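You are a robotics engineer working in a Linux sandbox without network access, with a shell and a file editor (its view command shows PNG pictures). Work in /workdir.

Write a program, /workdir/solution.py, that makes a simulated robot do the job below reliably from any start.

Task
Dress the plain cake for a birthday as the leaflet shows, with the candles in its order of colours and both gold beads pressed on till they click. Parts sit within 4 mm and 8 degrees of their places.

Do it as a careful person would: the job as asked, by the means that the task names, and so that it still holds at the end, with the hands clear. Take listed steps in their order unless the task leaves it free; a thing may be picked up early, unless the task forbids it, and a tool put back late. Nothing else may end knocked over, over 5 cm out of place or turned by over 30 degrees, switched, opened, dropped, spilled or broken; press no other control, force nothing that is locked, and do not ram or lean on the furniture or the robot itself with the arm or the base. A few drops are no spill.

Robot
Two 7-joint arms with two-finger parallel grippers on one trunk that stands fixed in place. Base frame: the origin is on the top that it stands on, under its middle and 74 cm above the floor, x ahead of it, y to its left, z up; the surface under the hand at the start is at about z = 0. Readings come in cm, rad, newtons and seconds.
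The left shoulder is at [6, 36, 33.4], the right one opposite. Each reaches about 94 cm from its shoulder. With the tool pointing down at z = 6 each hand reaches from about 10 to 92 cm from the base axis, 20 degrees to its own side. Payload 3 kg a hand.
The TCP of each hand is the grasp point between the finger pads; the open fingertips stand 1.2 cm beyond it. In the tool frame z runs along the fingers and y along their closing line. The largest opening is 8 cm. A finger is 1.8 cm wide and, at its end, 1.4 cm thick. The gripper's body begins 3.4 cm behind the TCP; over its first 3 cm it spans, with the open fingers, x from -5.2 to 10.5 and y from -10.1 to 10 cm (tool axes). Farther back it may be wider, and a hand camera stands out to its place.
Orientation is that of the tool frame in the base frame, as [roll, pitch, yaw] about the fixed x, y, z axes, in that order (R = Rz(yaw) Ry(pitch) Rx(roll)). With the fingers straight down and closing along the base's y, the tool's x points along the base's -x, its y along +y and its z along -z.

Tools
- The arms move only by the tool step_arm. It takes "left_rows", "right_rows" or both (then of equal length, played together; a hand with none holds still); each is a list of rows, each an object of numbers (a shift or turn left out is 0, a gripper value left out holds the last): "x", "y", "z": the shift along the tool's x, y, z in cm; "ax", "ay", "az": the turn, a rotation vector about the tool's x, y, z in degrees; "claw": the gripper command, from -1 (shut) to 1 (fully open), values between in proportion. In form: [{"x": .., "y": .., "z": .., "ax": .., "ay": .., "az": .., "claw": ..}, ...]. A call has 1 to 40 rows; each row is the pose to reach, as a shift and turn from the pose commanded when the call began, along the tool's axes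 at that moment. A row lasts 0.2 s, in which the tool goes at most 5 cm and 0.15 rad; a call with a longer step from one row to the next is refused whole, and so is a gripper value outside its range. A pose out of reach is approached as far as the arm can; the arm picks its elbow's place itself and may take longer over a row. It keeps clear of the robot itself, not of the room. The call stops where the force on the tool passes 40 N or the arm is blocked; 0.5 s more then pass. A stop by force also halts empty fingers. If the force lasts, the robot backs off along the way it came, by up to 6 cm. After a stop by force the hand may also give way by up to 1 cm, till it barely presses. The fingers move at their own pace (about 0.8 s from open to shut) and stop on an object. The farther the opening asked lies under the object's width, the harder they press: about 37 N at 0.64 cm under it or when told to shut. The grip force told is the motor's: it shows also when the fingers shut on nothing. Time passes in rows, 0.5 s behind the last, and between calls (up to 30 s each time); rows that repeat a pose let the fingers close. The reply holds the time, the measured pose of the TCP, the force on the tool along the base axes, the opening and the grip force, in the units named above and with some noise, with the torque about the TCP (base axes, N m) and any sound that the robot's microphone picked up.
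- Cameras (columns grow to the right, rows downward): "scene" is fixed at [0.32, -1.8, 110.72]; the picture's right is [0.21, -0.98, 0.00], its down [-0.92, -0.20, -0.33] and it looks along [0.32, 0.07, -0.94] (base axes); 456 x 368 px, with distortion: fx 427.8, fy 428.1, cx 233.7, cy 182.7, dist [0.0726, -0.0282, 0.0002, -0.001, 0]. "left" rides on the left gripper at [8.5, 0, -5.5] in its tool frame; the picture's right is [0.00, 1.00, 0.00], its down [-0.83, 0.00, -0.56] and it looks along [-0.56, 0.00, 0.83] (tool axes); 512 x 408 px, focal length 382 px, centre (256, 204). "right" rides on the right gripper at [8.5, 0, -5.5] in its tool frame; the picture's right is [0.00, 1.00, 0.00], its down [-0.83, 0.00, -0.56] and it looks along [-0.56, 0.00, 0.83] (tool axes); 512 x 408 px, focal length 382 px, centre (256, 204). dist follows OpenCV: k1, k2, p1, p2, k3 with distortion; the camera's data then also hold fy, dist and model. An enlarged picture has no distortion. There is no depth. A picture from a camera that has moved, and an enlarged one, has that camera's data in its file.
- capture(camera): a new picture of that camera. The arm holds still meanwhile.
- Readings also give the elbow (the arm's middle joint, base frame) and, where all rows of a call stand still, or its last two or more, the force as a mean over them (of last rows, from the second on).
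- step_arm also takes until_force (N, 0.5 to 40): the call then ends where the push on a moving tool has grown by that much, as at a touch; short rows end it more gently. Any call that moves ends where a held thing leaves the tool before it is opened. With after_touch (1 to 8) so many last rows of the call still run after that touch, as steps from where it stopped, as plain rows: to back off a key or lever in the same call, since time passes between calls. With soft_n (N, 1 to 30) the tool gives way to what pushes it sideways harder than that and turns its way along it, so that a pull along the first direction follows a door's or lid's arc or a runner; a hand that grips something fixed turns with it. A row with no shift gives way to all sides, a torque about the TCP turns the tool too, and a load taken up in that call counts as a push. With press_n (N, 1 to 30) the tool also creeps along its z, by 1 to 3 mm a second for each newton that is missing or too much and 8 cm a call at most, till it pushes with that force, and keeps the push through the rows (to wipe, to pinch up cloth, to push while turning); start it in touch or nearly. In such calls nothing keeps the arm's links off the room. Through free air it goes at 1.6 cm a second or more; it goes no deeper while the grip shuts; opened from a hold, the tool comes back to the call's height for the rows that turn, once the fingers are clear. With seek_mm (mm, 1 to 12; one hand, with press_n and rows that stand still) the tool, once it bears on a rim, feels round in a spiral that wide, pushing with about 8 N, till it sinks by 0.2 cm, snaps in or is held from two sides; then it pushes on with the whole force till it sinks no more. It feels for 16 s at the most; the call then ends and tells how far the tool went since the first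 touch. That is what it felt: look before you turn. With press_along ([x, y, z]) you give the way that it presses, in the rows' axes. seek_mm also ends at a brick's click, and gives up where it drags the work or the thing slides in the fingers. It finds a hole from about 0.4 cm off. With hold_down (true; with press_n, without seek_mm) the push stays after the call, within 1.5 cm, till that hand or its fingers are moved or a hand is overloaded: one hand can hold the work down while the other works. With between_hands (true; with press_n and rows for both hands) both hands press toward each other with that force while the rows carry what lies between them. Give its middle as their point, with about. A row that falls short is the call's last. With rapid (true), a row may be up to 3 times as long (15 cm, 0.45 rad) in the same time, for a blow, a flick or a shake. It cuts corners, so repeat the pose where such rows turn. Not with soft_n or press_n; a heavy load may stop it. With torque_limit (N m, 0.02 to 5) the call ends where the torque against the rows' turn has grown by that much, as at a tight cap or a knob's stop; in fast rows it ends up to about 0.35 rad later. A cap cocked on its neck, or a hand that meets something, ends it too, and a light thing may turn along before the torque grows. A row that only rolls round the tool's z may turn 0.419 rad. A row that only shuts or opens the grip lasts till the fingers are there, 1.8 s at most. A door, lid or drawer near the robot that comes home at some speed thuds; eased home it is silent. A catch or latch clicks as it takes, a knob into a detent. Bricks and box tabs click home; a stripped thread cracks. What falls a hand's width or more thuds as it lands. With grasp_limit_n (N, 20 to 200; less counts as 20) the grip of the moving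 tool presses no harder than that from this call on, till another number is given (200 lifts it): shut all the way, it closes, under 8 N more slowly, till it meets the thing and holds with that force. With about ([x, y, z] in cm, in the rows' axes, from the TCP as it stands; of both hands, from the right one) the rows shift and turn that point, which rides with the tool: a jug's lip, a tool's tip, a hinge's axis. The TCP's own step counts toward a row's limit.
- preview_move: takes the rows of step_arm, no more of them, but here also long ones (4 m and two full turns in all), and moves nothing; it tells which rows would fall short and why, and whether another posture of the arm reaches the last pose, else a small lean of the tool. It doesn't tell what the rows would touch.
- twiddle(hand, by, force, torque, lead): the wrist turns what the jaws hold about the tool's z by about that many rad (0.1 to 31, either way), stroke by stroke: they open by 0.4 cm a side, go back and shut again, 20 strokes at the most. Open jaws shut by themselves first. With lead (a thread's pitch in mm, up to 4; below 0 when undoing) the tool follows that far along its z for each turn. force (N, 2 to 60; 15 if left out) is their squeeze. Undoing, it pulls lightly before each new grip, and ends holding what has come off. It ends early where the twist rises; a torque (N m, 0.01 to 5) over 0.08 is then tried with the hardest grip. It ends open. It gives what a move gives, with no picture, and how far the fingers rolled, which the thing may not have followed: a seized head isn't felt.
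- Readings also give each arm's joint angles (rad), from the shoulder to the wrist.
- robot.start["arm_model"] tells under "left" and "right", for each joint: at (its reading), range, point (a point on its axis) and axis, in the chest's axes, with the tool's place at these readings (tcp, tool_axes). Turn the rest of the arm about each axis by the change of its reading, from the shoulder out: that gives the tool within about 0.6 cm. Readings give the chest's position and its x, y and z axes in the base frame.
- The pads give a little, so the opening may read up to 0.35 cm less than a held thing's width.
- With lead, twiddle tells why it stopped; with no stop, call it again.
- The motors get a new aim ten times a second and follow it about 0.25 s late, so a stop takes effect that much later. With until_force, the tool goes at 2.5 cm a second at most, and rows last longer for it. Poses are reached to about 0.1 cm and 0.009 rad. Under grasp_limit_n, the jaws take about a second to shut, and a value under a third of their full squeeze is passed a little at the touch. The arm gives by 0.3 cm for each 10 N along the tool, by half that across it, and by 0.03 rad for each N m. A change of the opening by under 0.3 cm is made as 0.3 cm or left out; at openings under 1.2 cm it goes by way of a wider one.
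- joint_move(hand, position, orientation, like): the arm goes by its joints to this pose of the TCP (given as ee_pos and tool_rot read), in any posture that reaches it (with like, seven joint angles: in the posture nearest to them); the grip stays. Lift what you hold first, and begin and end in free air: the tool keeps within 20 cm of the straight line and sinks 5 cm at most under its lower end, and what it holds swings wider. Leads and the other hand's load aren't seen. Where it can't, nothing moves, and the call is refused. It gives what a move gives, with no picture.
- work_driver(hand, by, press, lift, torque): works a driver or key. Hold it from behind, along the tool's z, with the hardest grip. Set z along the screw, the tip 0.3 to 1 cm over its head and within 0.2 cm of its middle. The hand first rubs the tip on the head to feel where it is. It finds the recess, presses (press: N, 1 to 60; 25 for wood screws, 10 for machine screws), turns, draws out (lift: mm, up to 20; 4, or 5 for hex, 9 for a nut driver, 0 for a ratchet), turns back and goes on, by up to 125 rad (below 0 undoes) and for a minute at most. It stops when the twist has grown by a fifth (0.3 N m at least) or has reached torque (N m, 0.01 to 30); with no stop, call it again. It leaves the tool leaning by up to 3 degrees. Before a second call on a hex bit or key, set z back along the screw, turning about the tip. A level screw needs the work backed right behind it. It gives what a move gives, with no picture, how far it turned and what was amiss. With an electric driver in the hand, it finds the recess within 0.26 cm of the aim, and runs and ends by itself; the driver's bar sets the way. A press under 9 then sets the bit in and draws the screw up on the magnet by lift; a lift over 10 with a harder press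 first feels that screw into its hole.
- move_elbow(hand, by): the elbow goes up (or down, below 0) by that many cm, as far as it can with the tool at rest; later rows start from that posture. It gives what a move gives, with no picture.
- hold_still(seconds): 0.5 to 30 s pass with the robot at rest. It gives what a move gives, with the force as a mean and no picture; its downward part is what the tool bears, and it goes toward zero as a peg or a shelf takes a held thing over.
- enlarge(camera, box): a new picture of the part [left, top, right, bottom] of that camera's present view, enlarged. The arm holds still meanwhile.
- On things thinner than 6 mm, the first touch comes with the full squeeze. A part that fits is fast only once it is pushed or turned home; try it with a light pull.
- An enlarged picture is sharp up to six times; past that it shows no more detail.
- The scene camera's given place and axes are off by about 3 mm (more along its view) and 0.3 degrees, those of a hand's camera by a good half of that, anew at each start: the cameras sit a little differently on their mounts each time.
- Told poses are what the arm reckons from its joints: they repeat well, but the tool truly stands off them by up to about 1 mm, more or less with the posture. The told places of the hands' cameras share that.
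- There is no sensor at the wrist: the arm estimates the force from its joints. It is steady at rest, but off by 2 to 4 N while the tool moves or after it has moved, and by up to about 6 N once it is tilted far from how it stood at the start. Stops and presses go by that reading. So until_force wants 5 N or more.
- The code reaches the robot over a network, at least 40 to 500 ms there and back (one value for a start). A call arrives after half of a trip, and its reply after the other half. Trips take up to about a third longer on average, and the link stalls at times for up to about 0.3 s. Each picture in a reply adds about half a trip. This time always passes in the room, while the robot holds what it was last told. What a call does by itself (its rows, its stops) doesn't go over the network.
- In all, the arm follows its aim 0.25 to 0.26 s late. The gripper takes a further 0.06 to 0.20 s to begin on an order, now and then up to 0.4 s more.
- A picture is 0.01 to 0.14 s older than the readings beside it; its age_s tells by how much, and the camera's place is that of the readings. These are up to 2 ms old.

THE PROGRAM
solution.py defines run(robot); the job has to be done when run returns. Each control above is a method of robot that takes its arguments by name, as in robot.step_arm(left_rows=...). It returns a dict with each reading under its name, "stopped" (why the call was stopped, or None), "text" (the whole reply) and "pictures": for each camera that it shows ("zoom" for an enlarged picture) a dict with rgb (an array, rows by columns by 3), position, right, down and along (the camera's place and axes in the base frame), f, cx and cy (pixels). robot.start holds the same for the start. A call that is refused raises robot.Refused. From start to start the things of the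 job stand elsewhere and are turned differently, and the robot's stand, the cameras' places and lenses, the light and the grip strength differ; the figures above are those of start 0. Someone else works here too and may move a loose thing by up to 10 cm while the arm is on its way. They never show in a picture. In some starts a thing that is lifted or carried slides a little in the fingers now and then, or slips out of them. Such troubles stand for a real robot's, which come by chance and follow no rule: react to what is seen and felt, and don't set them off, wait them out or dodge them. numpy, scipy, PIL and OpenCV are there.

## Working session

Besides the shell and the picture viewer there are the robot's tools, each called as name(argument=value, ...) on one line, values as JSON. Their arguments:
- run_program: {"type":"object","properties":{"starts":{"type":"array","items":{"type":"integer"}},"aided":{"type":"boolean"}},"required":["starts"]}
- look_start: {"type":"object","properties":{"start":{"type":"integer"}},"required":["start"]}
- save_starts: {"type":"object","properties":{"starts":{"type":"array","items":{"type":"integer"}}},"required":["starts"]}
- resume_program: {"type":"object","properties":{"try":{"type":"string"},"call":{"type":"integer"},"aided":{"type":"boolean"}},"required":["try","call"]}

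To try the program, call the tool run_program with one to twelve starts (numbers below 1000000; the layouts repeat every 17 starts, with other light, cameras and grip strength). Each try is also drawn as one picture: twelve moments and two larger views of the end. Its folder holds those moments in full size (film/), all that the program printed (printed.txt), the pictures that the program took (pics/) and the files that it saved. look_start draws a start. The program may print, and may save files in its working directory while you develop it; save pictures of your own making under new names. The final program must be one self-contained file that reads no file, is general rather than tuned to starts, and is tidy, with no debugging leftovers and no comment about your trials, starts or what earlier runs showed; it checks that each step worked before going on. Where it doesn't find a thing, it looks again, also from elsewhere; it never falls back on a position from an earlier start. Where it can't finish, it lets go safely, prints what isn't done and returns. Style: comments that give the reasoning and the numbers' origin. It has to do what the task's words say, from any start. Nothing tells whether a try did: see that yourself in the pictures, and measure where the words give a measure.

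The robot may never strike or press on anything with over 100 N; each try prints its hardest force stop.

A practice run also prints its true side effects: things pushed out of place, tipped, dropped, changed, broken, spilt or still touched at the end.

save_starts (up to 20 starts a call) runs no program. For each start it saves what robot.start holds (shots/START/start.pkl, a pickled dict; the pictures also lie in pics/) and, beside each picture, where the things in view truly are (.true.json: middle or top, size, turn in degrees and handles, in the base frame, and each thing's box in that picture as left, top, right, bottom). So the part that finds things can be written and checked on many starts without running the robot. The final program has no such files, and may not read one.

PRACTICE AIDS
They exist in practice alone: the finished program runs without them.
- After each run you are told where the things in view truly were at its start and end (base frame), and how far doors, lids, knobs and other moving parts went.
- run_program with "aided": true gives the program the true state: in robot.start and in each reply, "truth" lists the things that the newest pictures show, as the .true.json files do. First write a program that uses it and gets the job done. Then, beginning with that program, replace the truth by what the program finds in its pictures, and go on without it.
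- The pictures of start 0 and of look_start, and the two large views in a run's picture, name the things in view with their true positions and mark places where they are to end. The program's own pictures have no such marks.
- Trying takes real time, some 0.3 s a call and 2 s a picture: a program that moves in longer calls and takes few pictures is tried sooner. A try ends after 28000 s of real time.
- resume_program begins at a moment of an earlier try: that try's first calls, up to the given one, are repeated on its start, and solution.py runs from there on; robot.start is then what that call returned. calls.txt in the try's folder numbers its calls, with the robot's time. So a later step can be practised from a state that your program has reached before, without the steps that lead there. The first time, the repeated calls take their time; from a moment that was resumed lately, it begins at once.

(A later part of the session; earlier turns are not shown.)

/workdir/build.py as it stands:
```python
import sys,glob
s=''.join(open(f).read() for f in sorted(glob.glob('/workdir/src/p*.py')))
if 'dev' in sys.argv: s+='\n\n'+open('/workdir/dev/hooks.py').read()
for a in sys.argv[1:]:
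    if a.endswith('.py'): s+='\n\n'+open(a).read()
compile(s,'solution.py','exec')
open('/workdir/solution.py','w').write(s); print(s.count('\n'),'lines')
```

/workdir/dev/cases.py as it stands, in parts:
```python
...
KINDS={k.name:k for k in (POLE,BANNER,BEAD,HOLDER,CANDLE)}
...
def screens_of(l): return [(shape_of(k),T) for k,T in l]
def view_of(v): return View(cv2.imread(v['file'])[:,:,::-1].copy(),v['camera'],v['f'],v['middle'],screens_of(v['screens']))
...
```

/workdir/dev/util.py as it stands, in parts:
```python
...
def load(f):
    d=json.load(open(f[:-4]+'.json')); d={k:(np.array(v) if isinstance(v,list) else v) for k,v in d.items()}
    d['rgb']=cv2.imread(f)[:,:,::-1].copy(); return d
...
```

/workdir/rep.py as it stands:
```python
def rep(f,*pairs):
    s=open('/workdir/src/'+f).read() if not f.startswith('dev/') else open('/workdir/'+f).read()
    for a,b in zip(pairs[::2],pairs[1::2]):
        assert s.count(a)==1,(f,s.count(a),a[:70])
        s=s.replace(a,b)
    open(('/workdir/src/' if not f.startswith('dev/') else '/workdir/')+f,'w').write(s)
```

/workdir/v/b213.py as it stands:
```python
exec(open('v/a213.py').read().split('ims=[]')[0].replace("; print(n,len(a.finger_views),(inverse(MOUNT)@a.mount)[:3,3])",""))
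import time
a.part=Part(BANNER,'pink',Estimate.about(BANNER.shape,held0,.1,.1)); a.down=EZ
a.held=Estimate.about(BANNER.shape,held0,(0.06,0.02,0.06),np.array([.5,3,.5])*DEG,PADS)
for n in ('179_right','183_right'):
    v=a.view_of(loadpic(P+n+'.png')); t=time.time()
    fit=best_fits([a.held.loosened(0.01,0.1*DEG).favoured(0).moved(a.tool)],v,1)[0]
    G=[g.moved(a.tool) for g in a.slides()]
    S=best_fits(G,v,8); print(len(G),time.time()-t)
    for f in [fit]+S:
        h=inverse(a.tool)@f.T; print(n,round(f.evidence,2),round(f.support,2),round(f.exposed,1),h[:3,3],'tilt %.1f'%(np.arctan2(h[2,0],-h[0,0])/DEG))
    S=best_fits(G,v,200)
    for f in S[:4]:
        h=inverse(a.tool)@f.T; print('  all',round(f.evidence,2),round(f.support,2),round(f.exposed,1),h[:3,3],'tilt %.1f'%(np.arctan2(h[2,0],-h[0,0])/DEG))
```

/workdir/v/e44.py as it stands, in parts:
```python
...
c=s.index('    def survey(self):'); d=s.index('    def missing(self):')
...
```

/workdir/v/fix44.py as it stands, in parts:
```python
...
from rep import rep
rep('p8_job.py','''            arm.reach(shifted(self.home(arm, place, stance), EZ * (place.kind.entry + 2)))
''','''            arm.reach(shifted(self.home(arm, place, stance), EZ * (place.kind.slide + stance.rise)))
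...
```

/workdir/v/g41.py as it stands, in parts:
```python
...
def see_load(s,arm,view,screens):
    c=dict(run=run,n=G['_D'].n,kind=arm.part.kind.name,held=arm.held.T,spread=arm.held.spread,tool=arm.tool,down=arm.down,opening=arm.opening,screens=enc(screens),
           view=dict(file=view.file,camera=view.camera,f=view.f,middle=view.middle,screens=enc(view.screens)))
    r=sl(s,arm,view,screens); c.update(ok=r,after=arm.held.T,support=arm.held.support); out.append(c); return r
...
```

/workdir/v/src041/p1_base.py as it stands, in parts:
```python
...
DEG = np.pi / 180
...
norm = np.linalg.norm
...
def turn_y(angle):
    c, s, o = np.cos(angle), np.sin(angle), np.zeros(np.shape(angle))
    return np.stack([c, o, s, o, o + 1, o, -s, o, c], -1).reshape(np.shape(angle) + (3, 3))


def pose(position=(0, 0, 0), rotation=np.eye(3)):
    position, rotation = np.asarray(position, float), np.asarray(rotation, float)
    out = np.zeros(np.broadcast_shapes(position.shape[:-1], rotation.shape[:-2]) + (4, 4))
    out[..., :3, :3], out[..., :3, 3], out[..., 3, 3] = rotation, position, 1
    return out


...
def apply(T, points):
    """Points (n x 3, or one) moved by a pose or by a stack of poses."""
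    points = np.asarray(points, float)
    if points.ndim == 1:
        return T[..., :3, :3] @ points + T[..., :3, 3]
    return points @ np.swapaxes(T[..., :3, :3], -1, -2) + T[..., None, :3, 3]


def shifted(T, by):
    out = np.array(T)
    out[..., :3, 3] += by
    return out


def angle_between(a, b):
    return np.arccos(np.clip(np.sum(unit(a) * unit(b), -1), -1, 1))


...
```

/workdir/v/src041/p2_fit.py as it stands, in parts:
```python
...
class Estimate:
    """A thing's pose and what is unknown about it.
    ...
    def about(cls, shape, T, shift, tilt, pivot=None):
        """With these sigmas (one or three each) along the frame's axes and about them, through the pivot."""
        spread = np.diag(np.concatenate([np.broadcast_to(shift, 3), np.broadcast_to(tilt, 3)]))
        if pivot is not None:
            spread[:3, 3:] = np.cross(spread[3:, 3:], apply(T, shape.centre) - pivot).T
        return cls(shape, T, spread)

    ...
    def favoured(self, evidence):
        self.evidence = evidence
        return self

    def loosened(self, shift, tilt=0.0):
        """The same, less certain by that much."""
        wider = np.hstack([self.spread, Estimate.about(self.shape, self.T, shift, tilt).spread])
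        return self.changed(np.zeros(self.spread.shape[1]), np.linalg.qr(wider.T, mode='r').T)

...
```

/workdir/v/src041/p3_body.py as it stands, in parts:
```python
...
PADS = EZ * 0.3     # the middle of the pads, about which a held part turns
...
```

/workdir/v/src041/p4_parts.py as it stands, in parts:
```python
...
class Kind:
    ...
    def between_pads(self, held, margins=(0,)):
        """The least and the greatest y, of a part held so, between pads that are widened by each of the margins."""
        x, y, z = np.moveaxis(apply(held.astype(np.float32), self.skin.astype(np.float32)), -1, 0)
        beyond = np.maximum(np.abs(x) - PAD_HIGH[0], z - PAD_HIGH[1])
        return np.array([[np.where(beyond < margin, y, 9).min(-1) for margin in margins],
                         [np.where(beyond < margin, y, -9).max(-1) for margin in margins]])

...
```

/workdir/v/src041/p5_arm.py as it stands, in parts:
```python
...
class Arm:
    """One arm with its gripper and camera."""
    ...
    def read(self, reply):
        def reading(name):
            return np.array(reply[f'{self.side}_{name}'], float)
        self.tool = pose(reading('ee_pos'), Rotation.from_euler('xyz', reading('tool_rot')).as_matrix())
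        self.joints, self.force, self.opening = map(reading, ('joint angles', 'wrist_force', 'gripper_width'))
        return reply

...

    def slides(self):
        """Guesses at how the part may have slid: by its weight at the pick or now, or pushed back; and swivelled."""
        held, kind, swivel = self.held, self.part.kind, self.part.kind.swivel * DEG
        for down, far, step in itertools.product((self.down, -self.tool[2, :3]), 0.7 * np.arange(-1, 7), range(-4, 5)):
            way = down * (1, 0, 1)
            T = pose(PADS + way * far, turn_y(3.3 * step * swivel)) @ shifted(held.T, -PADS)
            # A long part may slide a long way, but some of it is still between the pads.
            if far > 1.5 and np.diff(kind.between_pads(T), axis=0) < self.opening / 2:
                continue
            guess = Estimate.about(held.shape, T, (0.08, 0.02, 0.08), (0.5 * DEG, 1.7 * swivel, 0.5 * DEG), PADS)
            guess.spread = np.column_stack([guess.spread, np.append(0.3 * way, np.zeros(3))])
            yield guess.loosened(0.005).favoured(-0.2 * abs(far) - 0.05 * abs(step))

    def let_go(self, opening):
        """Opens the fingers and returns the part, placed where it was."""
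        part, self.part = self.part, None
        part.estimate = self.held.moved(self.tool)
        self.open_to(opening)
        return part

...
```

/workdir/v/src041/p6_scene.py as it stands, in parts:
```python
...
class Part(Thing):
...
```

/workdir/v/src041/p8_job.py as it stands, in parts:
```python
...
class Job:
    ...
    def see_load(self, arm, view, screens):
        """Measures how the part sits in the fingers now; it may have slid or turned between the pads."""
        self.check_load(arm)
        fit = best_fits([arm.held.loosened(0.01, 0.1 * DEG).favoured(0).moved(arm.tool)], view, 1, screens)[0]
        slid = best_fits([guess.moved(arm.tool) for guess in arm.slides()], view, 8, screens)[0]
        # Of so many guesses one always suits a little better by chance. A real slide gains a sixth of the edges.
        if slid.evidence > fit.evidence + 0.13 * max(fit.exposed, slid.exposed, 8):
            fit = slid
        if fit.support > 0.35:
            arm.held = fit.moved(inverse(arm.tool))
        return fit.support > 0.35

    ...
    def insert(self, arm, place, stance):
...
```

```bash
cd /workdir && sed 's/  */ /g' runs/041_start213/log.txt | grep -B5 -A10 "its place is not" | grep -v -e go_look -e examine | cut -c1-150; echo; sed 's/  */ /g' runs/041_start222/log.txt | grep -B8 -A14 "not seen to sit" | grep -v -e go_look -e examine | cut -c1-170; echo;  sed 's/  */ /g' runs/041_start220/log.txt | grep -B6 -A8 "needs a new plan" | grep -v -e go_look -e examine | cut -c1-150
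```

```text
 390 696 74 follow holder True d [-0.02 0.07 -0.01] [43.86 -1.29 50.1 ] t87 s0.76 e6.3 
 392 700 74 shut_on -> 1.56 of 1.64
 397 711 74 insert right [32.2 4.1 9.9] p0 y-180
 400 716 75 see_load -> True s0.61 d[-0. 0. -0.] a0.5 
 400 716 75 follow cake False d [0. 0. 0.] [26.12 4.01 7.59] t0 s0.62 e2.5 
 401 719 75 TROUBLE in insert its place is not where it was
 408 730 77 insert right [32.6 4.1 9.8] p0 y-179
 413 743 78 see_load -> True s0.60 d[-0.02 -0. 0.01] a0.4 
 413 743 78 follow cake True d [-0.15 -0.04 -0.05] [26.29 3.97 7.49] t0 s0.83 e19.2 
 416 748 78 see_load -> True s0.64 d[-0.03 0. 0.02] a0.1 
 416 748 78 follow cake True d [-0.01 -0.02 0.01] [26.28 3.95 7.5 ] t0 s0.84 e19.2 
 418 751 79 see_load -> True s0.64 d[-0.04 0. 0.02] a0.0 
 418 751 79 follow cake True d [-0. 0. 0.] [26.28 3.95 7.51] t0 s0.84 e18.9 
 420 757 79 push_home -> (np.True_, array([-0.01, -0.01, 0.69]), array([4.7, 0.6, 2.4]))
 424 762 79 follow holder True d [ 0.02 0.02 -0.03] [32.49 4.05 7.22] t0 s0.73 e6.0 

 393 540 66 follow cake True d [-0.03 0. -0.06] [ 37.21 -10.26 7.53] t0 s0.73 e9.7 
 396 543 67 see_load -> True s0.66 d[-0.02 0. 0.02] a0.2 
 396 543 67 follow cake True d [ 0. -0.02 -0.04] [ 37.22 -10.28 7.49] t0 s0.83 e8.1 
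 398 545 67 see_load -> True s0.59 d[-0.03 0. 0.03] a0.2 
 398 545 67 follow cake True d [ 0. 0. -0.01] [ 37.22 -10.28 7.48] t0 s0.81 e8.4 
 401 552 67 push_home -> (np.True_, array([-0.01, 0.01, 0.62]), array([0.9, 0.5, 0.6]))
 405 557 67 follow holder False d [0. 0. 0.] [32.28 -6.53 7.21] t0 s0.00 e0.0 
 405 557 67 sits -> ('holder 2', False, '[32.28 -6.53 7.21] t0 s0.00 e0.0', array([0., 0., 0.]), '')
 405 557 67 TROUBLE in insert it is not seen to sit right
 405 557 67 pick holder
 405 557 67 study holder [32.28 -6.53 7.21] t0 s0.00 e0.0
 413 570 69 study -> [32.27 -6.5 7.27] t1 s0.77 e8.2 
 413 570 69 fill ===== holder 4
 413 570 69 pick holder
 413 570 69 study holder [44.85 19.53 1.85] t99 s0.77 e5.4
 420 580 70 study -> [44.97 19.61 1.85] t100 s0.72 e10.6 
 420 580 70 picking -> None
 420 580 70 TROUBLE in pick there is no way to take the holder
 420 580 70 pick holder

 517 936 111 follow candle True d [-0.11 0. -0.03] [38.64 27.59 4.3 ] t0 s0.70 e2.5 
 519 938 111 follow candle True d [ 0.01 0.03 -0.03] [38.65 27.62 4.27] t0 s0.78 e3.4 
 521 943 111 shut_on -> 0.97 of 0.94
 524 947 111 insert left [29.8 8.3 14. ] p10 y-13
 529 954 112 see_load -> True s0.84 d[-0.52 -0.01 1.8 ] a2.3 
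 529 954 112 follow holder True d [0.2 0.03 0.02] [29.72 8.29 7.25] t0 s0.61 e3.0 
 530 957 112 TROUBLE in insert the left hand needs a new plan
 531 958 112 insert left [29.5 8.4 15.8] p8 y-23
 534 961 113 see_load -> True s0.80 d[-0.51 -0.01 1.79] a2.3 
 534 961 113 follow holder True d [0.17 0.03 0.01] [29.69 8.29 7.24] t0 s0.74 e4.7 
 537 965 113 see_load -> True s0.81 d[-0.49 -0.01 1.79] a2.3 
 539 971 113 push_home -> (np.True_, array([-0.09, -0.03, 0.06]), array([-0.5, -1.3, -0.1]))
 543 976 113 follow candle True d [ 0.03 -0. -0.01] [29.72 8.29 11.38] t0 s0.73 e3.3 
 543 976 113 sits -> ('green candle', True, '[29.72 8.29 11.38] t0 s0.73 e3.3', array([ 0.03, -0. , -0.01]), '')
 543 976 113 fill ===== yellow candle
```

```bash
cd /workdir && cat > v/fix46.py <<'EOF'
import sys; sys.path.insert(0,'/workdir')
from rep import rep
s=open('src/p5_arm.py').read()
a=s.index('    def slides(self):'); b=s.index('    def let_go(')
new='''    def slides(self):
        """Guesses at how the part may sit now: slid any way between the pads, or slid down by its weight and swivelled."""
        held, kind, swivel = self.held, self.part.kind, self.part.kind.swivel * DEG
        moves = [(np.array([x, 0, z]), 0, 0.18 * np.eye(3)[::2])
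                 for x, z in itertools.product(np.arange(-3, 3.1, 0.5), np.arange(-1, 4.1, 0.5))]
        downs = np.array([self.down, -self.tool[2, :3]]) * (1, 0, 1)
        moves += [(down * far, step, [0.3 * down])
                  for down, far, step in itertools.product(downs, 0.7 * np.arange(-1, 7), range(-4, 5))]
        for shift, step, doubts in moves:
            T = pose(PADS + shift, turn_y(3.3 * step * swivel)) @ shifted(held.T, -PADS)
            # A long part may slide a long way, but some of it is still between the pads.
            if np.diff(kind.between_pads(T, (0.2,)), axis=0) > self.opening / 2:
                guess = Estimate.about(held.shape, T, (0.08, 0.02, 0.08), (0.5 * DEG, 1.7 * swivel, 0.5 * DEG), PADS)
                guess.spread = np.hstack([guess.spread, np.pad(doubts, ((0, 0), (0, 3))).T])
                yield guess.loosened(0.005).favoured(-0.2 * norm(shift) - 0.05 * abs(step))

'''
open('src/p5_arm.py','w').write(s[:a]+new+s[b:])
rep('p8_job.py','for guess in arm.slides()], view, 8, screens)','for guess in arm.slides()], view, 12, screens)')
EOF
python3 v/fix46.py; sed -i 's/best_fits(G,v,8)/best_fits(G,v,12)/' v/b213.py; python3 v/b213.py | grep -v all | cut -c1-100 | awk 'NR<5||(NR>14&&NR<19)'; cat v/g41.out
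```

```text
164 1.4385101795196533
179_right 15.45 0.68 56.9 [0.007 0.03  2.611] tilt -2.2
179_right 30.48 0.87 65.6 [0.687 0.023 3.05 ] tilt -0.5
179_right 29.75 0.87 65.3 [0.843 0.025 2.939] tilt -0.2
164 1.612821102142334
183_right 15.21 0.68 56.8 [0.011 0.026 2.61 ] tilt -2.1
183_right 29.5 0.87 63.3 [0.685 0.02  3.046] tilt -0.5
183_right 28.84 0.88 62.3 [0.848 0.022 2.941] tilt -0.2
```

```bash
cd /workdir && cat > v/a3.py <<'EOF'
import sys; sys.path.insert(0,'/workdir/dev')
from cases import *
from multiprocessing import Pool
cv2.setNumThreads(1)
np.set_printoptions(precision=2,suppress=True,linewidth=200)
def run(c):
    k=KINDS[c['kind']]; arm=Arm.__new__(Arm); arm.held=Estimate(k.shape,c['held'],c['spread']); arm.opening=c['opening']
    arm.part=Part(k,'',arm.held); arm.down=c['down']; job=Job.__new__(Job); job.check_load=lambda a:0
    view,screens,arm.tool=view_of(c['view']),screens_of(c['screens']),c['tool']
    ok=job.see_load(arm,view,screens); e=arm.held
    return dict(run=c['run'],n=c['n'],kind=c['kind'],ok=(c['ok'],ok),s=(c['support'],e.support),d=e.centre-apply(c['after'],k.shape.centre),a=angle_between(e.T[:3,2],c['after'][:3,2])/DEG,T=e.T)
if __name__=='__main__':
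    C=[c for f in sorted(glob.glob('data/D041*.pkl')) for c in pickle.load(open(f,'rb'))]
    with Pool(2) as p: res=p.map(run,C,4)
    pickle.dump(res,open('/workdir/data/a3.pkl','wb')); print(len(res))
    for r in res:
        if norm(r['d'])>0.05 or r['a']>1 or r['ok'][0]!=r['ok'][1]: print(r['run'][4:],r['n'],r['kind'],r['ok'],'d',r['d'],'a%.1f'%r['a'],'s%.2f->%.2f'%r['s'])
EOF
sleep 560; cat v/g41.out
```

```text
041_start212 43
041_start213 59
041_start215 41
041_start214 47
041_start216 43
041_start217 43
041_start218 44
041_start219 42
```

```bash
cd /workdir && for i in $(seq 50); do [ $(wc -l < v/g41.out) -ge 12 ] && break; sleep 10; done; cat v/g41.out | tail -4; (OMP_NUM_THREADS=1 python3 v/a3.py > v/a3.out 2>&1 &) ; sleep 60
```

```text
041_start220 43
041_start221 45
041_start222 47
041_start224 48
```

```bash
cd /workdir && for i in $(seq 55); do [ -s v/a3.out ] && break; sleep 10; done; cat v/a3.out
```

```text
545
start213 148 banner (np.True_, np.True_) d [ 0.64 -0.01  0.44] a1.7 s0.68->0.87
start213 151 banner (np.True_, np.True_) d [ 0.65 -0.01  0.42] a1.6 s0.68->0.86
start213 153 banner (np.True_, np.True_) d [ 0.65 -0.01  0.42] a1.6 s0.65->0.87
start213 156 banner (np.True_, np.True_) d [ 0.63 -0.01  0.42] a0.7 s0.65->0.89
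start213 158 banner (np.True_, np.True_) d [ 0.61 -0.01  0.43] a0.0 s0.61->0.87
start213 167 banner (np.True_, np.True_) d [ 0.75 -0.01  0.38] a5.6 s0.66->0.88
start213 169 banner (np.True_, np.True_) d [ 0.74 -0.01  0.36] a5.4 s0.66->0.89
start213 172 banner (np.True_, np.True_) d [ 0.7  -0.01  0.4 ] a3.0 s0.58->0.85
start213 174 banner (np.True_, np.True_) d [ 0.65 -0.01  0.41] a1.2 s0.54->0.82
start213 182 banner (np.True_, np.True_) d [ 0.84 -0.    0.06] a0.7 s0.66->0.86
start213 184 banner (np.True_, np.True_) d [ 0.58 -0.01  0.35] a0.4 s0.66->0.87
start213 187 banner (np.True_, np.True_) d [ 0.85 -0.    0.06] a0.5 s0.65->0.87
start213 189 banner (np.True_, np.True_) d [ 0.84 -0.    0.06] a0.5 s0.66->0.88
start220 529 candle (np.True_, np.True_) d [ 0.18  0.   -0.18] a0.7 s0.84->0.84
```

```bash
cd /workdir && python3 - <<'EOF'
import sys; sys.path.insert(0,'/workdir')
from rep import rep
rep('p5_arm.py','"""Guesses at how the part may sit now: slid any way between the pads, or slid down by its weight and swivelled."""','"""Guesses at how the part may sit now: slid any way between the pads, or slid down and swivelled."""')
rep('p5_arm.py','''        downs = np.array([self.down''','''        # Down is the way that its weight pulled at the pick, or pulls now.
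        downs = np.array([self.down''')
EOF
python3 build.py && awk 'length>120' solution.py | head; python3 build.py dev; cp -r src v/src042
```

```text
2585 lines
2661 lines
```

run_program(starts=[223,225,226,227,228,229,230,231,232,233,234,235])

```text
start 223: the program ran to its end; ended at 1211 s after 715 calls; force stops 0; side effects: none; picture: runs/042_start223/film.png
truly, at the start (base frame, cm): iced plain cake middle [35.4, -1.5, 3.8], turned -90.0 degrees; candle holder middle [32.7, 40.5, 1.9], turned 51.0 degrees; red candle middle [38.5, 22.1, 4.4], turned -90.0 degrees; candle holder middle [31.7, 28.8, 2.7], turned -70.0 degrees; yellow candle middle [38.5, 35.3, 4.4], turned -90.0 degrees; candle holder middle [42.2, 38.1, 2.7], turned 128.0 degrees; green candle middle [38.5, 17.7, 4.4], turned -90.0 degrees; candle holder middle [21.6, 13.9, 1.9], turned -46.0 degrees; blue candle middle [38.5, 26.5, 4.4], turned -90.0 degrees; candle holder middle [22.6, 24.7, 2.7], turned -34.0 degrees; purple candle middle [38.5, 30.9, 4.4], turned -90.0 degrees; banner pole middle [41.6, -23.8, 8.4], turned -88.0 degrees; banner pole middle [41.9, -33.8, 8.4], turned -88.0 degrees; birthday banner middle [25.1, -39.1, 2.3], turned 30.0 degrees; pole bead middle [16.7, -14.7, 0.9], turned 47.0 degrees; pole bead middle [36.2, -43.6, 0.9], turned 45.0 degrees
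truly, at the end (base frame, cm): iced plain cake middle [35.2, -1.5, 3.8], turned -91.0 degrees; candle holder middle [33.5, 4.4, 7.3], turned 123.0 degrees; red candle middle [33.5, 4.4, 11.4], turned 97.0 degrees; candle holder middle [30.1, -5.2, 7.3], turned -57.0 degrees; yellow candle middle [30.2, 2.3, 11.4], turned -4.0 degrees; candle holder middle [33.4, -7.4, 7.3], turned 87.0 degrees; green candle middle [28.9, -1.5, 11.4], turned -26.0 degrees; candle holder middle [28.9, -1.5, 7.3], turned 149.0 degrees; blue candle middle [30.1, -5.2, 11.4], turned -50.0 degrees; candle holder middle [30.2, 2.3, 7.3], turned 119.0 degrees; purple candle middle [33.4, -7.4, 11.4], turned 95.0 degrees; banner pole middle [38.8, 4.5, 12.7], turned -131.0 degrees; banner pole middle [38.7, -7.6, 12.7], turned -67.0 degrees; birthday banner middle [38.8, -1.5, 17.5], turned -91.0 degrees; pole bead middle [38.8, 4.5, 20.2], turned 118.0 degrees; pole bead middle [38.7, -7.6, 20.2], turned -160.0 degrees
holder 1: the holder has moved
holder 5: the holder is no longer where it was
holder 5: there is no way to take the holder
The cake is dressed.

start 225: the program ran to its end; ended at 1385 s after 798 calls; force stops 0; side effects: none; picture: runs/042_start225/film.png
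truly, at the start (base frame, cm): iced plain cake middle [22.1, -2.0, 3.8], turned -97.0 degrees; candle holder middle [28.2, 31.7, 1.9], turned 41.0 degrees; red candle middle [33.5, 22.1, 4.4], turned -90.0 degrees; candle holder middle [34.5, 42.2, 1.9], turned -125.0 degrees; yellow candle middle [33.5, 35.3, 4.4], turned -90.0 degrees; candle holder middle [28.7, 28.9, 1.9], turned -80.0 degrees; green candle middle [33.5, 17.7, 4.4], turned -90.0 degrees; candle holder middle [18.1, 15.9, 2.7], turned -113.0 degrees; blue candle middle [33.5, 26.5, 4.4], turned -90.0 degrees; candle holder middle [29.5, 10.6, 1.9], turned 107.0 degrees; purple candle middle [33.5, 30.9, 4.4], turned -90.0 degrees; banner pole middle [36.7, -28.8, 8.4], turned -88.0 degrees; banner pole middle [37.0, -38.8, 8.4], turned -88.0 degrees; birthday banner middle [22.9, -38.5, 2.3], turned -143.0 degrees; pole bead middle [10.2, -25.2, 0.9], turned -154.0 degrees; pole bead middle [27.2, -22.7, 1.7], turned -152.0 degrees
truly, at the end (base frame, cm): iced plain cake middle [21.9, -2.0, 3.8], turned -97.0 degrees; candle holder middle [19.5, -7.7, 7.3], turned -160.0 degrees; red candle middle [20.8, 4.1, 11.4], turned 117.0 degrees; candle holder middle [16.6, -5.1, 7.3], turned -51.0 degrees; yellow candle middle [17.4, 2.3, 11.4], turned -141.0 degrees; candle holder middle [20.8, 4.1, 7.3], turned 39.0 degrees; green candle middle [15.7, -1.3, 11.4], turned -52.0 degrees; candle holder middle [15.7, -1.3, 7.3], turned 87.0 degrees; blue candle middle [16.6, -5.1, 11.4], turned 102.0 degrees; candle holder middle [17.3, 2.3, 7.3], turned -154.0 degrees; purple candle middle [19.4, -7.7, 11.4], turned 61.0 degrees; banner pole middle [26.1, 3.6, 12.7], turned -77.0 degrees; banner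 pole middle [24.8, -8.4, 12.7], turned -29.0 degrees; birthday banner middle [25.5, -2.4, 17.5], turned 83.0 degrees; pole bead middle [24.8, -8.4, 20.2], turned -179.0 degrees; pole bead middle [26.1, 3.6, 20.2], turned 168.0 degrees
bead on the right pole: there is no way to take the bead
holder 4: there is no way to take the holder
holder 4: there is no way to take the holder
purple candle: the left arm has no free way
The cake is dressed.

start 226: the program ran to its end; ended at 1163 s after 797 calls; force stops 0; side effects: none; picture: runs/042_start226/film.png
truly, at the start (base frame, cm): iced plain cake middle [37.1, -3.1, 3.8], turned 178.0 degrees; candle holder middle [46.2, 35.9, 2.7], turned -174.0 degrees; red candle middle [38.5, 22.1, 4.4], turned -90.0 degrees; candle holder middle [45.1, 31.6, 1.9], turned -135.0 degrees; yellow candle middle [38.5, 35.3, 4.4], turned -90.0 degrees; candle holder middle [33.9, 27.3, 2.7], turned -133.0 degrees; green candle middle [38.5, 17.7, 4.4], turned -90.0 degrees; candle holder middle [22.6, 16.5, 2.7], turned -134.0 degrees; blue candle middle [38.5, 26.5, 4.4], turned -90.0 degrees; candle holder middle [35.9, 12.3, 1.1], turned 122.0 degrees; purple candle middle [38.5, 30.9, 4.4], turned -90.0 degrees; banner pole middle [41.5, -24.5, 8.4], turned -90.0 degrees; banner pole middle [41.5, -34.5, 8.4], turned -90.0 degrees; birthday banner middle [44.2, -43.6, 1.5], turned 16.0 degrees; pole bead middle [24.3, -24.5, 1.7], turned -109.0 degrees; pole bead middle [26.7, -37.7, 1.7], turned 104.0 degrees
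truly, at the end (base frame, cm): iced plain cake middle [37.1, -2.9, 3.8], turned 178.0 degrees; candle holder middle [43.1, -1.4, 7.3], turned 120.0 degrees; red candle middle [43.0, -1.4, 11.4], turned -6.0 degrees; candle holder middle [33.5, 2.2, 7.3], turned 78.0 degrees; yellow candle middle [40.9, 1.9, 11.4], turned -115.0 degrees; candle holder middle [40.9, 1.9, 7.3], turned -70.0 degrees; green candle middle [37.3, 3.2, 11.4], turned -134.0 degrees; candle holder middle [37.3, 3.2, 7.3], turned -73.0 degrees; blue candle middle [33.5, 2.2, 11.4], turned -123.0 degrees; candle holder middle [31.2, -1.1, 7.3], turned 60.0 degrees; purple candle middle [31.2, -1.1, 11.4], turned -5.0 degrees; banner pole middle [43.0, -6.7, 12.7], turned -132.0 degrees; banner pole middle [30.9, -6.4, 12.7], turned -64.0 degrees; birthday banner middle [36.9, -6.6, 17.5], turned -1.0 degrees; pole bead middle [43.0, -6.7, 20.2], turned -127.0 degrees; pole bead middle [30.9, -6.4, 20.2], turned -129.0 degrees
bead on the right pole: the bead is not to be seen in the hand
bead on the right pole: the bead is not to be seen in the hand
holder 3: there is no way to take the holder
holder 1: the holder is no longer where it was
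purple candle: it is not seen to sit right
purple candle: the candle is no longer where it was
The cake is dressed.

start 227: the program ran to its end; ended at 1634 s after 840 calls; force stops 0; side effects: none; picture: runs/042_start227/film.png
truly, at the start (base frame, cm): iced plain cake middle [28.5, -1.4, 3.8], turned 11.0 degrees; candle holder middle [32.3, 28.8, 1.9], turned 30.0 degrees; red candle middle [38.5, 22.1, 4.4], turned -90.0 degrees; candle holder middle [35.1, 41.5, 1.9], turned -74.0 degrees; yellow candle middle [38.5, 35.3, 4.4], turned -90.0 degrees; candle holder middle [45.6, 37.8, 1.9], turned 62.0 degrees; green candle middle [38.5, 17.7, 4.4], turned -90.0 degrees; candle holder middle [44.0, 26.1, 1.9], turned 2.0 degrees; blue candle middle [38.5, 26.5, 4.4], turned -90.0 degrees; candle holder middle [24.6, 43.9, 1.9], turned 10.0 degrees; purple candle middle [38.5, 30.9, 4.4], turned -90.0 degrees; banner pole middle [45.1, -27.2, 8.4], turned -95.0 degrees; banner pole middle [44.3, -37.2, 8.4], turned -95.0 degrees; birthday banner middle [30.4, -42.0, 2.3], turned -176.0 degrees; pole bead middle [14.3, -20.6, 0.9], turned 105.0 degrees; pole bead middle [26.4, -30.9, 1.7], turned 44.0 degrees
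truly, at the end (base frame, cm): iced plain cake middle [28.5, -1.5, 3.8], turned 11.0 degrees; candle holder middle [29.6, -7.6, 7.3], turned 68.0 degrees; red candle middle [23.0, -4.3, 11.4], turned -146.0 degrees; candle holder middle [23.0, -4.3, 7.3], turned 74.0 degrees; yellow candle middle [25.7, -7.1, 11.4], turned 177.0 degrees; candle holder middle [33.0, -5.7, 7.3], turned -127.0 degrees; green candle middle [29.6, -7.6, 11.4], turned -105.0 degrees; candle holder middle [25.7, -7.1, 7.3], turned -135.0 degrees; blue candle middle [33.0, -5.7, 11.4], turned -46.0 degrees; candle holder middle [34.7, -2.2, 7.3], turned 28.0 degrees; purple candle middle [34.7, -2.2, 11.4], turned -133.0 degrees; banner pole middle [21.9, 0.9, 12.7], turned -16.0 degrees; banner pole middle [33.8, 3.1, 12.7], turned -87.0 degrees; birthday banner middle [27.9, 2.0, 17.5], turned -170.0 degrees; pole bead middle [33.8, 3.1, 20.2], turned 50.0 degrees; pole bead middle [21.9, 0.9, 20.2], turned 56.0 degrees
bead on the left pole: the bead has moved
bead on the right pole: the bead is no longer where it was
holder 3: there is no way to take the holder
holder 3: there is no way to take the holder
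holder 5: there is no way to take the holder
The cake is dressed.

start 228: the program ran to its end; ended at 1153 s after 737 calls; force stops 0; side effects: none; picture: runs/042_start228/film.png
truly, at the start (base frame, cm): iced plain cake middle [36.9, 7.7, 3.8], turned -92.0 degrees; candle holder middle [34.8, 50.0, 1.1], turned 52.0 degrees; red candle middle [38.5, 32.1, 4.4], turned -90.0 degrees; candle holder middle [42.9, 51.9, 1.9], turned 150.0 degrees; yellow candle middle [38.5, 45.3, 4.4], turned -90.0 degrees; candle holder middle [32.8, 39.5, 2.7], turned -64.0 degrees; green candle middle [38.5, 27.7, 4.4], turned -90.0 degrees; candle holder middle [33.6, 27.1, 2.7], turned 38.0 degrees; blue candle middle [38.5, 36.5, 4.4], turned -90.0 degrees; candle holder middle [42.6, 32.0, 1.9], turned 110.0 degrees; purple candle middle [38.5, 40.9, 4.4], turned -90.0 degrees; banner pole middle [41.3, -15.0, 8.4], turned -93.0 degrees; banner pole middle [40.8, -24.9, 8.4], turned -93.0 degrees; birthday banner middle [48.2, -17.4, 1.1], turned -74.0 degrees; pole bead middle [17.0, -14.7, 0.9], turned 83.0 degrees; pole bead middle [22.9, -31.2, 1.7], turned 100.0 degrees
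truly, at the end (base frame, cm): iced plain cake middle [36.7, 7.7, 3.8], turned -92.0 degrees; candle holder middle [35.3, 13.7, 7.3], turned -110.0 degrees; red candle middle [35.3, 13.7, 11.4], turned 117.0 degrees; candle holder middle [34.8, 1.8, 7.3], turned -142.0 degrees; yellow candle middle [31.9, 11.5, 11.4], turned -118.0 degrees; candle holder middle [31.6, 4.1, 7.3], turned 135.0 degrees; green candle middle [30.5, 7.9, 11.4], turned -58.0 degrees; candle holder middle [30.5, 7.9, 7.3], turned 163.0 degrees; blue candle middle [31.6, 4.1, 11.4], turned -43.0 degrees; candle holder middle [31.9, 11.5, 7.3], turned 66.0 degrees; purple candle middle [34.8, 1.8, 11.4], turned 46.0 degrees; banner pole middle [40.6, 13.6, 12.7], turned -90.0 degrees; banner pole middle [40.1, 1.5, 12.7], turned -95.0 degrees; birthday banner middle [40.4, 7.5, 17.5], turned -92.0 degrees; pole bead middle [40.6, 13.6, 20.2], turned 148.0 degrees; pole bead middle [40.1, 1.5, 20.2], turned 53.0 degrees
banner: the banner is no longer where it was
banner: the banner has moved
banner: the banner is no longer where it was
purple candle: it is not seen to sit right
The cake is dressed.

start 229: the program ran to its end; ended at 1050 s after 619 calls; force stops 0; side effects: none; picture: runs/042_start229/film.png
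truly, at the start (base frame, cm): iced plain cake middle [35.0, -0.5, 3.8], turned -86.0 degrees; candle holder middle [44.5, 37.7, 2.7], turned -85.0 degrees; red candle middle [38.5, 22.1, 4.4], turned -90.0 degrees; candle holder middle [45.2, 32.3, 2.7], turned -33.0 degrees; yellow candle middle [38.5, 35.3, 4.4], turned -90.0 degrees; candle holder middle [33.1, 32.1, 1.9], turned -107.0 degrees; green candle middle [38.5, 17.7, 4.4], turned -90.0 degrees; candle holder middle [24.2, 33.8, 2.7], turned 135.0 degrees; blue candle middle [38.5, 26.5, 4.4], turned -90.0 degrees; candle holder middle [21.6, 17.3, 1.9], turned 46.0 degrees; purple candle middle [38.5, 30.9, 4.4], turned -90.0 degrees; banner pole middle [43.2, -26.5, 8.4], turned -90.0 degrees; banner pole middle [43.2, -36.5, 8.4], turned -90.0 degrees; birthday banner middle [28.1, -31.1, 2.3], turned 144.0 degrees; pole bead middle [27.1, -19.5, 1.7], turned -164.0 degrees; pole bead middle [38.4, -42.1, 1.7], turned -4.0 degrees
truly, at the end (base frame, cm): iced plain cake middle [34.9, -0.5, 3.8], turned -86.0 degrees; candle holder middle [33.5, -6.5, 7.3], turned 166.0 degrees; red candle middle [32.8, 5.4, 11.4], turned 160.0 degrees; candle holder middle [32.8, 5.4, 7.3], turned 122.0 degrees; yellow candle middle [29.6, 3.0, 11.4], turned 78.0 degrees; candle holder middle [29.7, 3.0, 7.3], turned 131.0 degrees; green candle middle [28.7, -0.9, 11.4], turned -22.0 degrees; candle holder middle [30.2, -4.5, 7.3], turned 12.0 degrees; blue candle middle [30.2, -4.5, 11.4], turned 22.0 degrees; candle holder middle [28.7, -0.9, 7.3], turned -89.0 degrees; purple candle middle [33.5, -6.5, 11.4], turned 63.0 degrees; banner pole middle [38.1, 5.7, 12.7], turned -141.0 degrees; banner pole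 middle [38.9, -6.2, 12.7], turned -80.0 degrees; birthday banner middle [38.5, -0.3, 17.5], turned -86.0 degrees; pole bead middle [38.1, 5.7, 20.2], turned -112.0 degrees; pole bead middle [38.9, -6.2, 20.2], turned 79.0 degrees
right pole: the right hand needs a new plan
The cake is dressed.

start 230: the program ran to its end; ended at 1116 s after 662 calls; force stops 0; side effects: none; picture: runs/042_start230/film.png
truly, at the start (base frame, cm): iced plain cake middle [26.1, 4.0, 3.8], turned 91.0 degrees; candle holder middle [30.1, 47.4, 1.9], turned -173.0 degrees; red candle middle [33.5, 27.1, 4.4], turned -90.0 degrees; candle holder middle [28.6, 30.6, 2.7], turned -41.0 degrees; yellow candle middle [33.5, 40.3, 4.4], turned -90.0 degrees; candle holder middle [29.7, 41.7, 2.7], turned 133.0 degrees; green candle middle [33.5, 22.7, 4.4], turned -90.0 degrees; candle holder middle [26.1, 19.0, 1.4], turned -160.0 degrees; blue candle middle [33.5, 31.5, 4.4], turned -90.0 degrees; candle holder middle [43.9, 19.0, 1.9], turned -169.0 degrees; purple candle middle [33.5, 35.9, 4.4], turned -90.0 degrees; banner pole middle [40.1, -22.2, 8.4], turned -95.0 degrees; banner pole middle [39.3, -32.2, 8.4], turned -95.0 degrees; birthday banner middle [32.9, -36.6, 2.3], turned 80.0 degrees; pole bead middle [19.9, -12.5, 0.8], turned 108.0 degrees; pole bead middle [21.3, -24.7, 1.7], turned 60.0 degrees
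truly, at the end (base frame, cm): iced plain cake middle [26.2, 4.1, 3.8], turned 91.0 degrees; candle holder middle [28.0, -1.9, 7.3], turned 53.0 degrees; red candle middle [28.0, -1.8, 11.4], turned -95.0 degrees; candle holder middle [31.2, 0.5, 7.3], turned -20.0 degrees; yellow candle middle [31.2, 0.4, 11.4], turned -164.0 degrees; candle holder middle [31.1, 7.9, 7.3], turned 160.0 degrees; green candle middle [32.4, 4.2, 11.4], turned -44.0 degrees; candle holder middle [27.9, 10.1, 7.3], turned 27.0 degrees; blue candle middle [31.1, 7.9, 11.4], turned -31.0 degrees; candle holder middle [32.3, 4.2, 7.3], turned -98.0 degrees; purple candle middle [27.9, 10.0, 11.4], turned -114.0 degrees; banner pole middle [22.7, -2.0, 12.7], turned -86.0 degrees; banner pole middle [22.5, 10.0, 12.7], turned -42.0 degrees; birthday banner middle [22.6, 4.1, 17.5], turned -89.0 degrees; pole bead middle [22.7, -2.0, 20.2], turned 96.0 degrees; pole bead middle [22.5, 10.0, 20.2], turned -9.0 degrees
holder 3: there is no way to take the holder
yellow candle: it did not go in
The cake is dressed.

start 231: the program ran to its end; ended at 1124 s after 688 calls; force stops 0; side effects: none; picture: runs/042_start231/film.png
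truly, at the start (base frame, cm): iced plain cake middle [32.2, -2.7, 3.8], turned -87.0 degrees; candle holder middle [40.3, 31.4, 2.7], turned -103.0 degrees; red candle middle [33.5, 22.1, 4.4], turned -90.0 degrees; candle holder middle [27.7, 28.0, 1.9], turned -33.0 degrees; yellow candle middle [33.5, 35.3, 4.4], turned -90.0 degrees; candle holder middle [29.1, 32.6, 2.7], turned 9.0 degrees; green candle middle [33.5, 17.7, 4.4], turned -90.0 degrees; candle holder middle [30.3, 24.7, 2.7], turned 176.0 degrees; blue candle middle [33.5, 26.5, 4.4], turned -90.0 degrees; candle holder middle [20.8, 20.5, 2.7], turned -124.0 degrees; purple candle middle [33.5, 30.9, 4.4], turned -90.0 degrees; banner pole middle [38.1, -28.6, 8.4], turned -98.0 degrees; banner pole middle [36.8, -38.5, 8.4], turned -98.0 degrees; birthday banner middle [19.6, -42.5, 2.3], turned 44.0 degrees; pole bead middle [11.1, -16.9, 0.9], turned 48.0 degrees; pole bead middle [30.1, -41.0, 1.7], turned 180.0 degrees
truly, at the end (base frame, cm): iced plain cake middle [32.0, -2.7, 3.8], turned -87.0 degrees; candle holder middle [29.9, 3.1, 7.3], turned 60.0 degrees; red candle middle [29.9, 3.1, 11.4], turned 111.0 degrees; candle holder middle [30.6, -8.8, 7.3], turned -121.0 degrees; yellow candle middle [26.9, 0.7, 11.4], turned 99.0 degrees; candle holder middle [27.2, -6.7, 7.3], turned 172.0 degrees; green candle middle [25.8, -3.1, 11.4], turned 171.0 degrees; candle holder middle [26.9, 0.7, 7.3], turned 139.0 degrees; blue candle middle [27.2, -6.8, 11.4], turned 142.0 degrees; candle holder middle [25.8, -3.1, 7.3], turned -123.0 degrees; purple candle middle [30.6, -8.8, 11.4], turned 77.0 degrees; banner pole middle [35.3, 3.5, 12.7], turned -92.0 degrees; banner pole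 middle [36.0, -8.5, 12.7], turned -50.0 degrees; birthday banner middle [35.7, -2.5, 17.5], turned 94.0 degrees; pole bead middle [35.3, 3.5, 20.2], turned -166.0 degrees; pole bead middle [36.0, -8.5, 20.2], turned 112.0 degrees
banner: there is no way to take the banner
holder 4: there is no way to take the holder
The cake is dressed.

start 232: the program ran to its end; ended at 1121 s after 698 calls; force stops 0; side effects: none; picture: runs/042_start232/film.png
truly, at the start (base frame, cm): iced plain cake middle [30.5, 3.5, 3.8], turned -90.0 degrees; candle holder middle [28.4, 41.8, 1.9], turned 73.0 degrees; red candle middle [33.5, 27.1, 4.4], turned -90.0 degrees; candle holder middle [38.8, 30.7, 2.7], turned -96.0 degrees; yellow candle middle [33.5, 40.3, 4.4], turned -90.0 degrees; candle holder middle [39.0, 45.0, 1.9], turned 2.0 degrees; green candle middle [33.5, 22.7, 4.4], turned -90.0 degrees; candle holder middle [21.6, 19.5, 2.7], turned 25.0 degrees; blue candle middle [33.5, 31.5, 4.4], turned -90.0 degrees; candle holder middle [29.2, 28.8, 2.7], turned 25.0 degrees; purple candle middle [33.5, 35.9, 4.4], turned -90.0 degrees; banner pole middle [36.5, -19.5, 8.4], turned -90.0 degrees; banner pole middle [36.5, -29.5, 8.4], turned -90.0 degrees; birthday banner middle [27.9, -16.1, 2.3], turned -120.0 degrees; pole bead middle [20.6, -17.0, 1.7], turned -54.0 degrees; pole bead middle [42.7, -9.1, 0.9], turned 101.0 degrees
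truly, at the end (base frame, cm): iced plain cake middle [30.3, 3.6, 3.8], turned -90.0 degrees; candle holder middle [28.7, 9.5, 7.3], turned -40.0 degrees; red candle middle [28.7, 9.5, 11.4], turned 134.0 degrees; candle holder middle [25.4, -0.2, 7.3], turned 144.0 degrees; yellow candle middle [25.4, 7.3, 11.4], turned 87.0 degrees; candle holder middle [28.6, -2.4, 7.3], turned -94.0 degrees; green candle middle [24.1, 3.6, 11.4], turned -155.0 degrees; candle holder middle [24.1, 3.5, 7.3], turned 124.0 degrees; blue candle middle [25.4, -0.2, 11.4], turned 139.0 degrees; candle holder middle [25.4, 7.3, 7.3], turned -170.0 degrees; purple candle middle [28.6, -2.4, 11.4], turned 152.0 degrees; banner pole middle [33.9, 9.6, 12.7], turned -122.0 degrees; banner pole middle [33.9, -2.5, 12.7], turned -149.0 degrees; birthday banner middle [34.0, 3.6, 17.5], turned -90.0 degrees; pole bead middle [33.9, 9.6, 20.2], turned 9.0 degrees; pole bead middle [33.9, -2.5, 20.2], turned 56.0 degrees
The cake is dressed.

start 233: the program ran to its end; ended at 1309 s after 713 calls; force stops 0; side effects: none; picture: runs/042_start233/film.png
truly, at the start (base frame, cm): iced plain cake middle [36.2, -0.2, 3.8], turned -87.0 degrees; candle holder middle [28.9, 39.9, 1.9], turned 141.0 degrees; red candle middle [39.5, 23.5, 4.4], turned -84.0 degrees; candle holder middle [32.0, 36.1, 1.9], turned 36.0 degrees; yellow candle middle [38.2, 36.6, 4.4], turned -84.0 degrees; candle holder middle [34.4, 39.7, 2.7], turned 124.0 degrees; green candle middle [40.0, 19.1, 4.4], turned -84.0 degrees; candle holder middle [25.0, 31.0, 2.7], turned -9.0 degrees; blue candle middle [39.1, 27.9, 4.4], turned -84.0 degrees; candle holder middle [33.2, 24.0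, 1.9], turned 7.0 degrees; purple candle middle [38.6, 32.3, 4.4], turned -84.0 degrees; banner pole middle [43.6, -24.4, 8.4], turned -91.0 degrees; banner pole middle [43.4, -34.4, 8.4], turned -91.0 degrees; birthday banner middle [37.0, -36.8, 2.3], turned 103.0 degrees; pole bead middle [21.5, -24.7, 0.9], turned 11.0 degrees; pole bead middle [28.0, -37.4, 1.7], turned -171.0 degrees
truly, at the end (base frame, cm): iced plain cake middle [36.0, -0.2, 3.8], turned -87.0 degrees; candle holder middle [34.6, -6.3, 7.3], turned 47.0 degrees; red candle middle [34.1, 5.7, 11.4], turned 109.0 degrees; candle holder middle [30.9, 3.3, 7.3], turned -55.0 degrees; yellow candle middle [30.9, 3.3, 11.4], turned 68.0 degrees; candle holder middle [34.1, 5.7, 7.3], turned -156.0 degrees; green candle middle [29.9, -0.5, 11.4], turned -32.0 degrees; candle holder middle [29.9, -0.5, 7.3], turned 178.0 degrees; blue candle middle [31.3, -4.2, 11.4], turned -46.0 degrees; candle holder middle [31.3, -4.2, 7.3], turned -78.0 degrees; purple candle middle [34.7, -6.2, 11.4], turned 70.0 degrees; banner pole middle [39.3, 6.0, 12.7], turned -125.0 degrees; banner pole middle [39.9, -6.0, 12.7], turned -49.0 degrees; birthday banner middle [39.6, 0.1, 17.5], turned 93.0 degrees; pole bead middle [39.3, 6.0, 20.2], turned 14.0 degrees; pole bead middle [39.9, -6.0, 20.2], turned -111.0 degrees
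bead on the left pole: the bead has moved
bead on the left pole: the bead is no longer where it was
holder 3: there is no way to take the holder
The cake is dressed.

start 234: the program ran to its end; ended at 1099 s after 700 calls; force stops 0; side effects: none; picture: runs/042_start234/film.png
truly, at the start (base frame, cm): iced plain cake middle [35.7, -0.8, 3.8], turned -90.0 degrees; candle holder middle [39.9, 41.9, 1.9], turned -177.0 degrees; red candle middle [38.9, 21.8, 4.4], turned -87.0 degrees; candle holder middle [45.8, 33.5, 2.7], turned -71.0 degrees; yellow candle middle [38.2, 35.0, 4.4], turned -87.0 degrees; candle holder middle [42.7, 27.9, 2.7], turned -177.0 degrees; green candle middle [39.2, 17.4, 4.4], turned -87.0 degrees; candle holder middle [43.5, 20.3, 2.7], turned -31.0 degrees; blue candle middle [38.7, 26.2, 4.4], turned -87.0 degrees; candle holder middle [33.0, 23.0, 2.7], turned -140.0 degrees; purple candle middle [38.4, 30.6, 4.4], turned -87.0 degrees; banner pole middle [43.1, -26.0, 8.4], turned -101.0 degrees; banner pole middle [41.2, -35.8, 8.4], turned -101.0 degrees; birthday banner middle [36.8, -30.1, 2.3], turned -90.0 degrees; pole bead middle [22.3, -20.2, 0.9], turned 68.0 degrees; pole bead middle [26.2, -37.9, 1.7], turned 76.0 degrees
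truly, at the end (base frame, cm): iced plain cake middle [35.6, -0.8, 3.8], turned -90.0 degrees; candle holder middle [33.8, -6.7, 7.3], turned -12.0 degrees; red candle middle [34.0, 5.2, 11.4], turned 90.0 degrees; candle holder middle [34.0, 5.2, 7.3], turned 87.0 degrees; yellow candle middle [30.7, 3.0, 11.4], turned 55.0 degrees; candle holder middle [30.6, -4.4, 7.3], turned 31.0 degrees; green candle middle [29.4, -0.8, 11.4], turned -26.0 degrees; candle holder middle [30.7, 3.0, 7.3], turned -52.0 degrees; blue candle middle [30.6, -4.5, 11.4], turned -50.0 degrees; candle holder middle [29.4, -0.8, 7.3], turned 38.0 degrees; purple candle middle [33.9, -6.8, 11.4], turned 88.0 degrees; banner pole middle [39.2, 5.3, 12.7], turned -151.0 degrees; banner pole middle [39.2, -6.8, 12.7], turned -142.0 degrees; birthday banner middle [39.2, -0.8, 17.5], turned -90.0 degrees; pole bead middle [39.2, 5.3, 20.2], turned 14.0 degrees; pole bead middle [39.2, -6.8, 20.2], turned 35.0 degrees
bead on the left pole: its place is not where it was
bead on the right pole: the bead has moved
bead on the right pole: the bead is no longer where it was
The cake is dressed.

start 235: the program ran to its end; ended at 1015 s after 620 calls; force stops 0; side effects: none; picture: runs/042_start235/film.png
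truly, at the start (base frame, cm): iced plain cake middle [27.3, -0.6, 3.8], turned -84.0 degrees; candle holder middle [42.3, 37.2, 2.7], turned -178.0 degrees; red candle middle [38.5, 22.1, 4.4], turned -90.0 degrees; candle holder middle [26.8, 41.3, 1.9], turned 53.0 degrees; yellow candle middle [38.5, 35.3, 4.4], turned -90.0 degrees; candle holder middle [45.1, 28.8, 2.7], turned -102.0 degrees; green candle middle [38.5, 17.7, 4.4], turned -90.0 degrees; candle holder middle [24.5, 15.0, 2.7], turned -83.0 degrees; blue candle middle [38.5, 26.5, 4.4], turned -90.0 degrees; candle holder middle [23.5, 34.4, 2.7], turned -58.0 degrees; purple candle middle [38.5, 30.9, 4.4], turned -90.0 degrees; banner pole middle [42.4, -24.5, 8.4], turned -92.0 degrees; banner pole middle [42.2, -34.5, 8.4], turned -92.0 degrees; birthday banner middle [36.9, -40.6, 2.3], turned 88.0 degrees; pole bead middle [15.9, -18.5, 0.9], turned 70.0 degrees; pole bead middle [25.2, -29.5, 1.7], turned 29.0 degrees
truly, at the end (base frame, cm): iced plain cake middle [27.1, -0.6, 3.8], turned -84.0 degrees; candle holder middle [26.1, -6.6, 7.3], turned 60.0 degrees; red candle middle [24.7, 5.2, 11.4], turned 111.0 degrees; candle holder middle [24.7, 5.1, 7.3], turned 156.0 degrees; yellow candle middle [21.8, 2.6, 11.4], turned 81.0 degrees; candle holder middle [22.6, -4.8, 7.3], turned 131.0 degrees; green candle middle [20.9, -1.3, 11.4], turned -30.0 degrees; candle holder middle [20.9, -1.3, 7.3], turned -150.0 degrees; blue candle middle [22.6, -4.8, 11.4], turned -46.0 degrees; candle holder middle [21.8, 2.6, 7.3], turned 101.0 degrees; purple candle middle [26.1, -6.6, 11.4], turned 102.0 degrees; banner pole middle [30.1, 5.8, 12.7], turned -90.0 degrees; banner pole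 middle [31.4, -6.2, 12.7], turned -33.0 degrees; birthday banner middle [30.8, -0.2, 17.5], turned 96.0 degrees; pole bead middle [30.1, 5.8, 20.2], turned -15.0 degrees; pole bead middle [31.4, -6.2, 20.2], turned 45.0 degrees
The cake is dressed.
```

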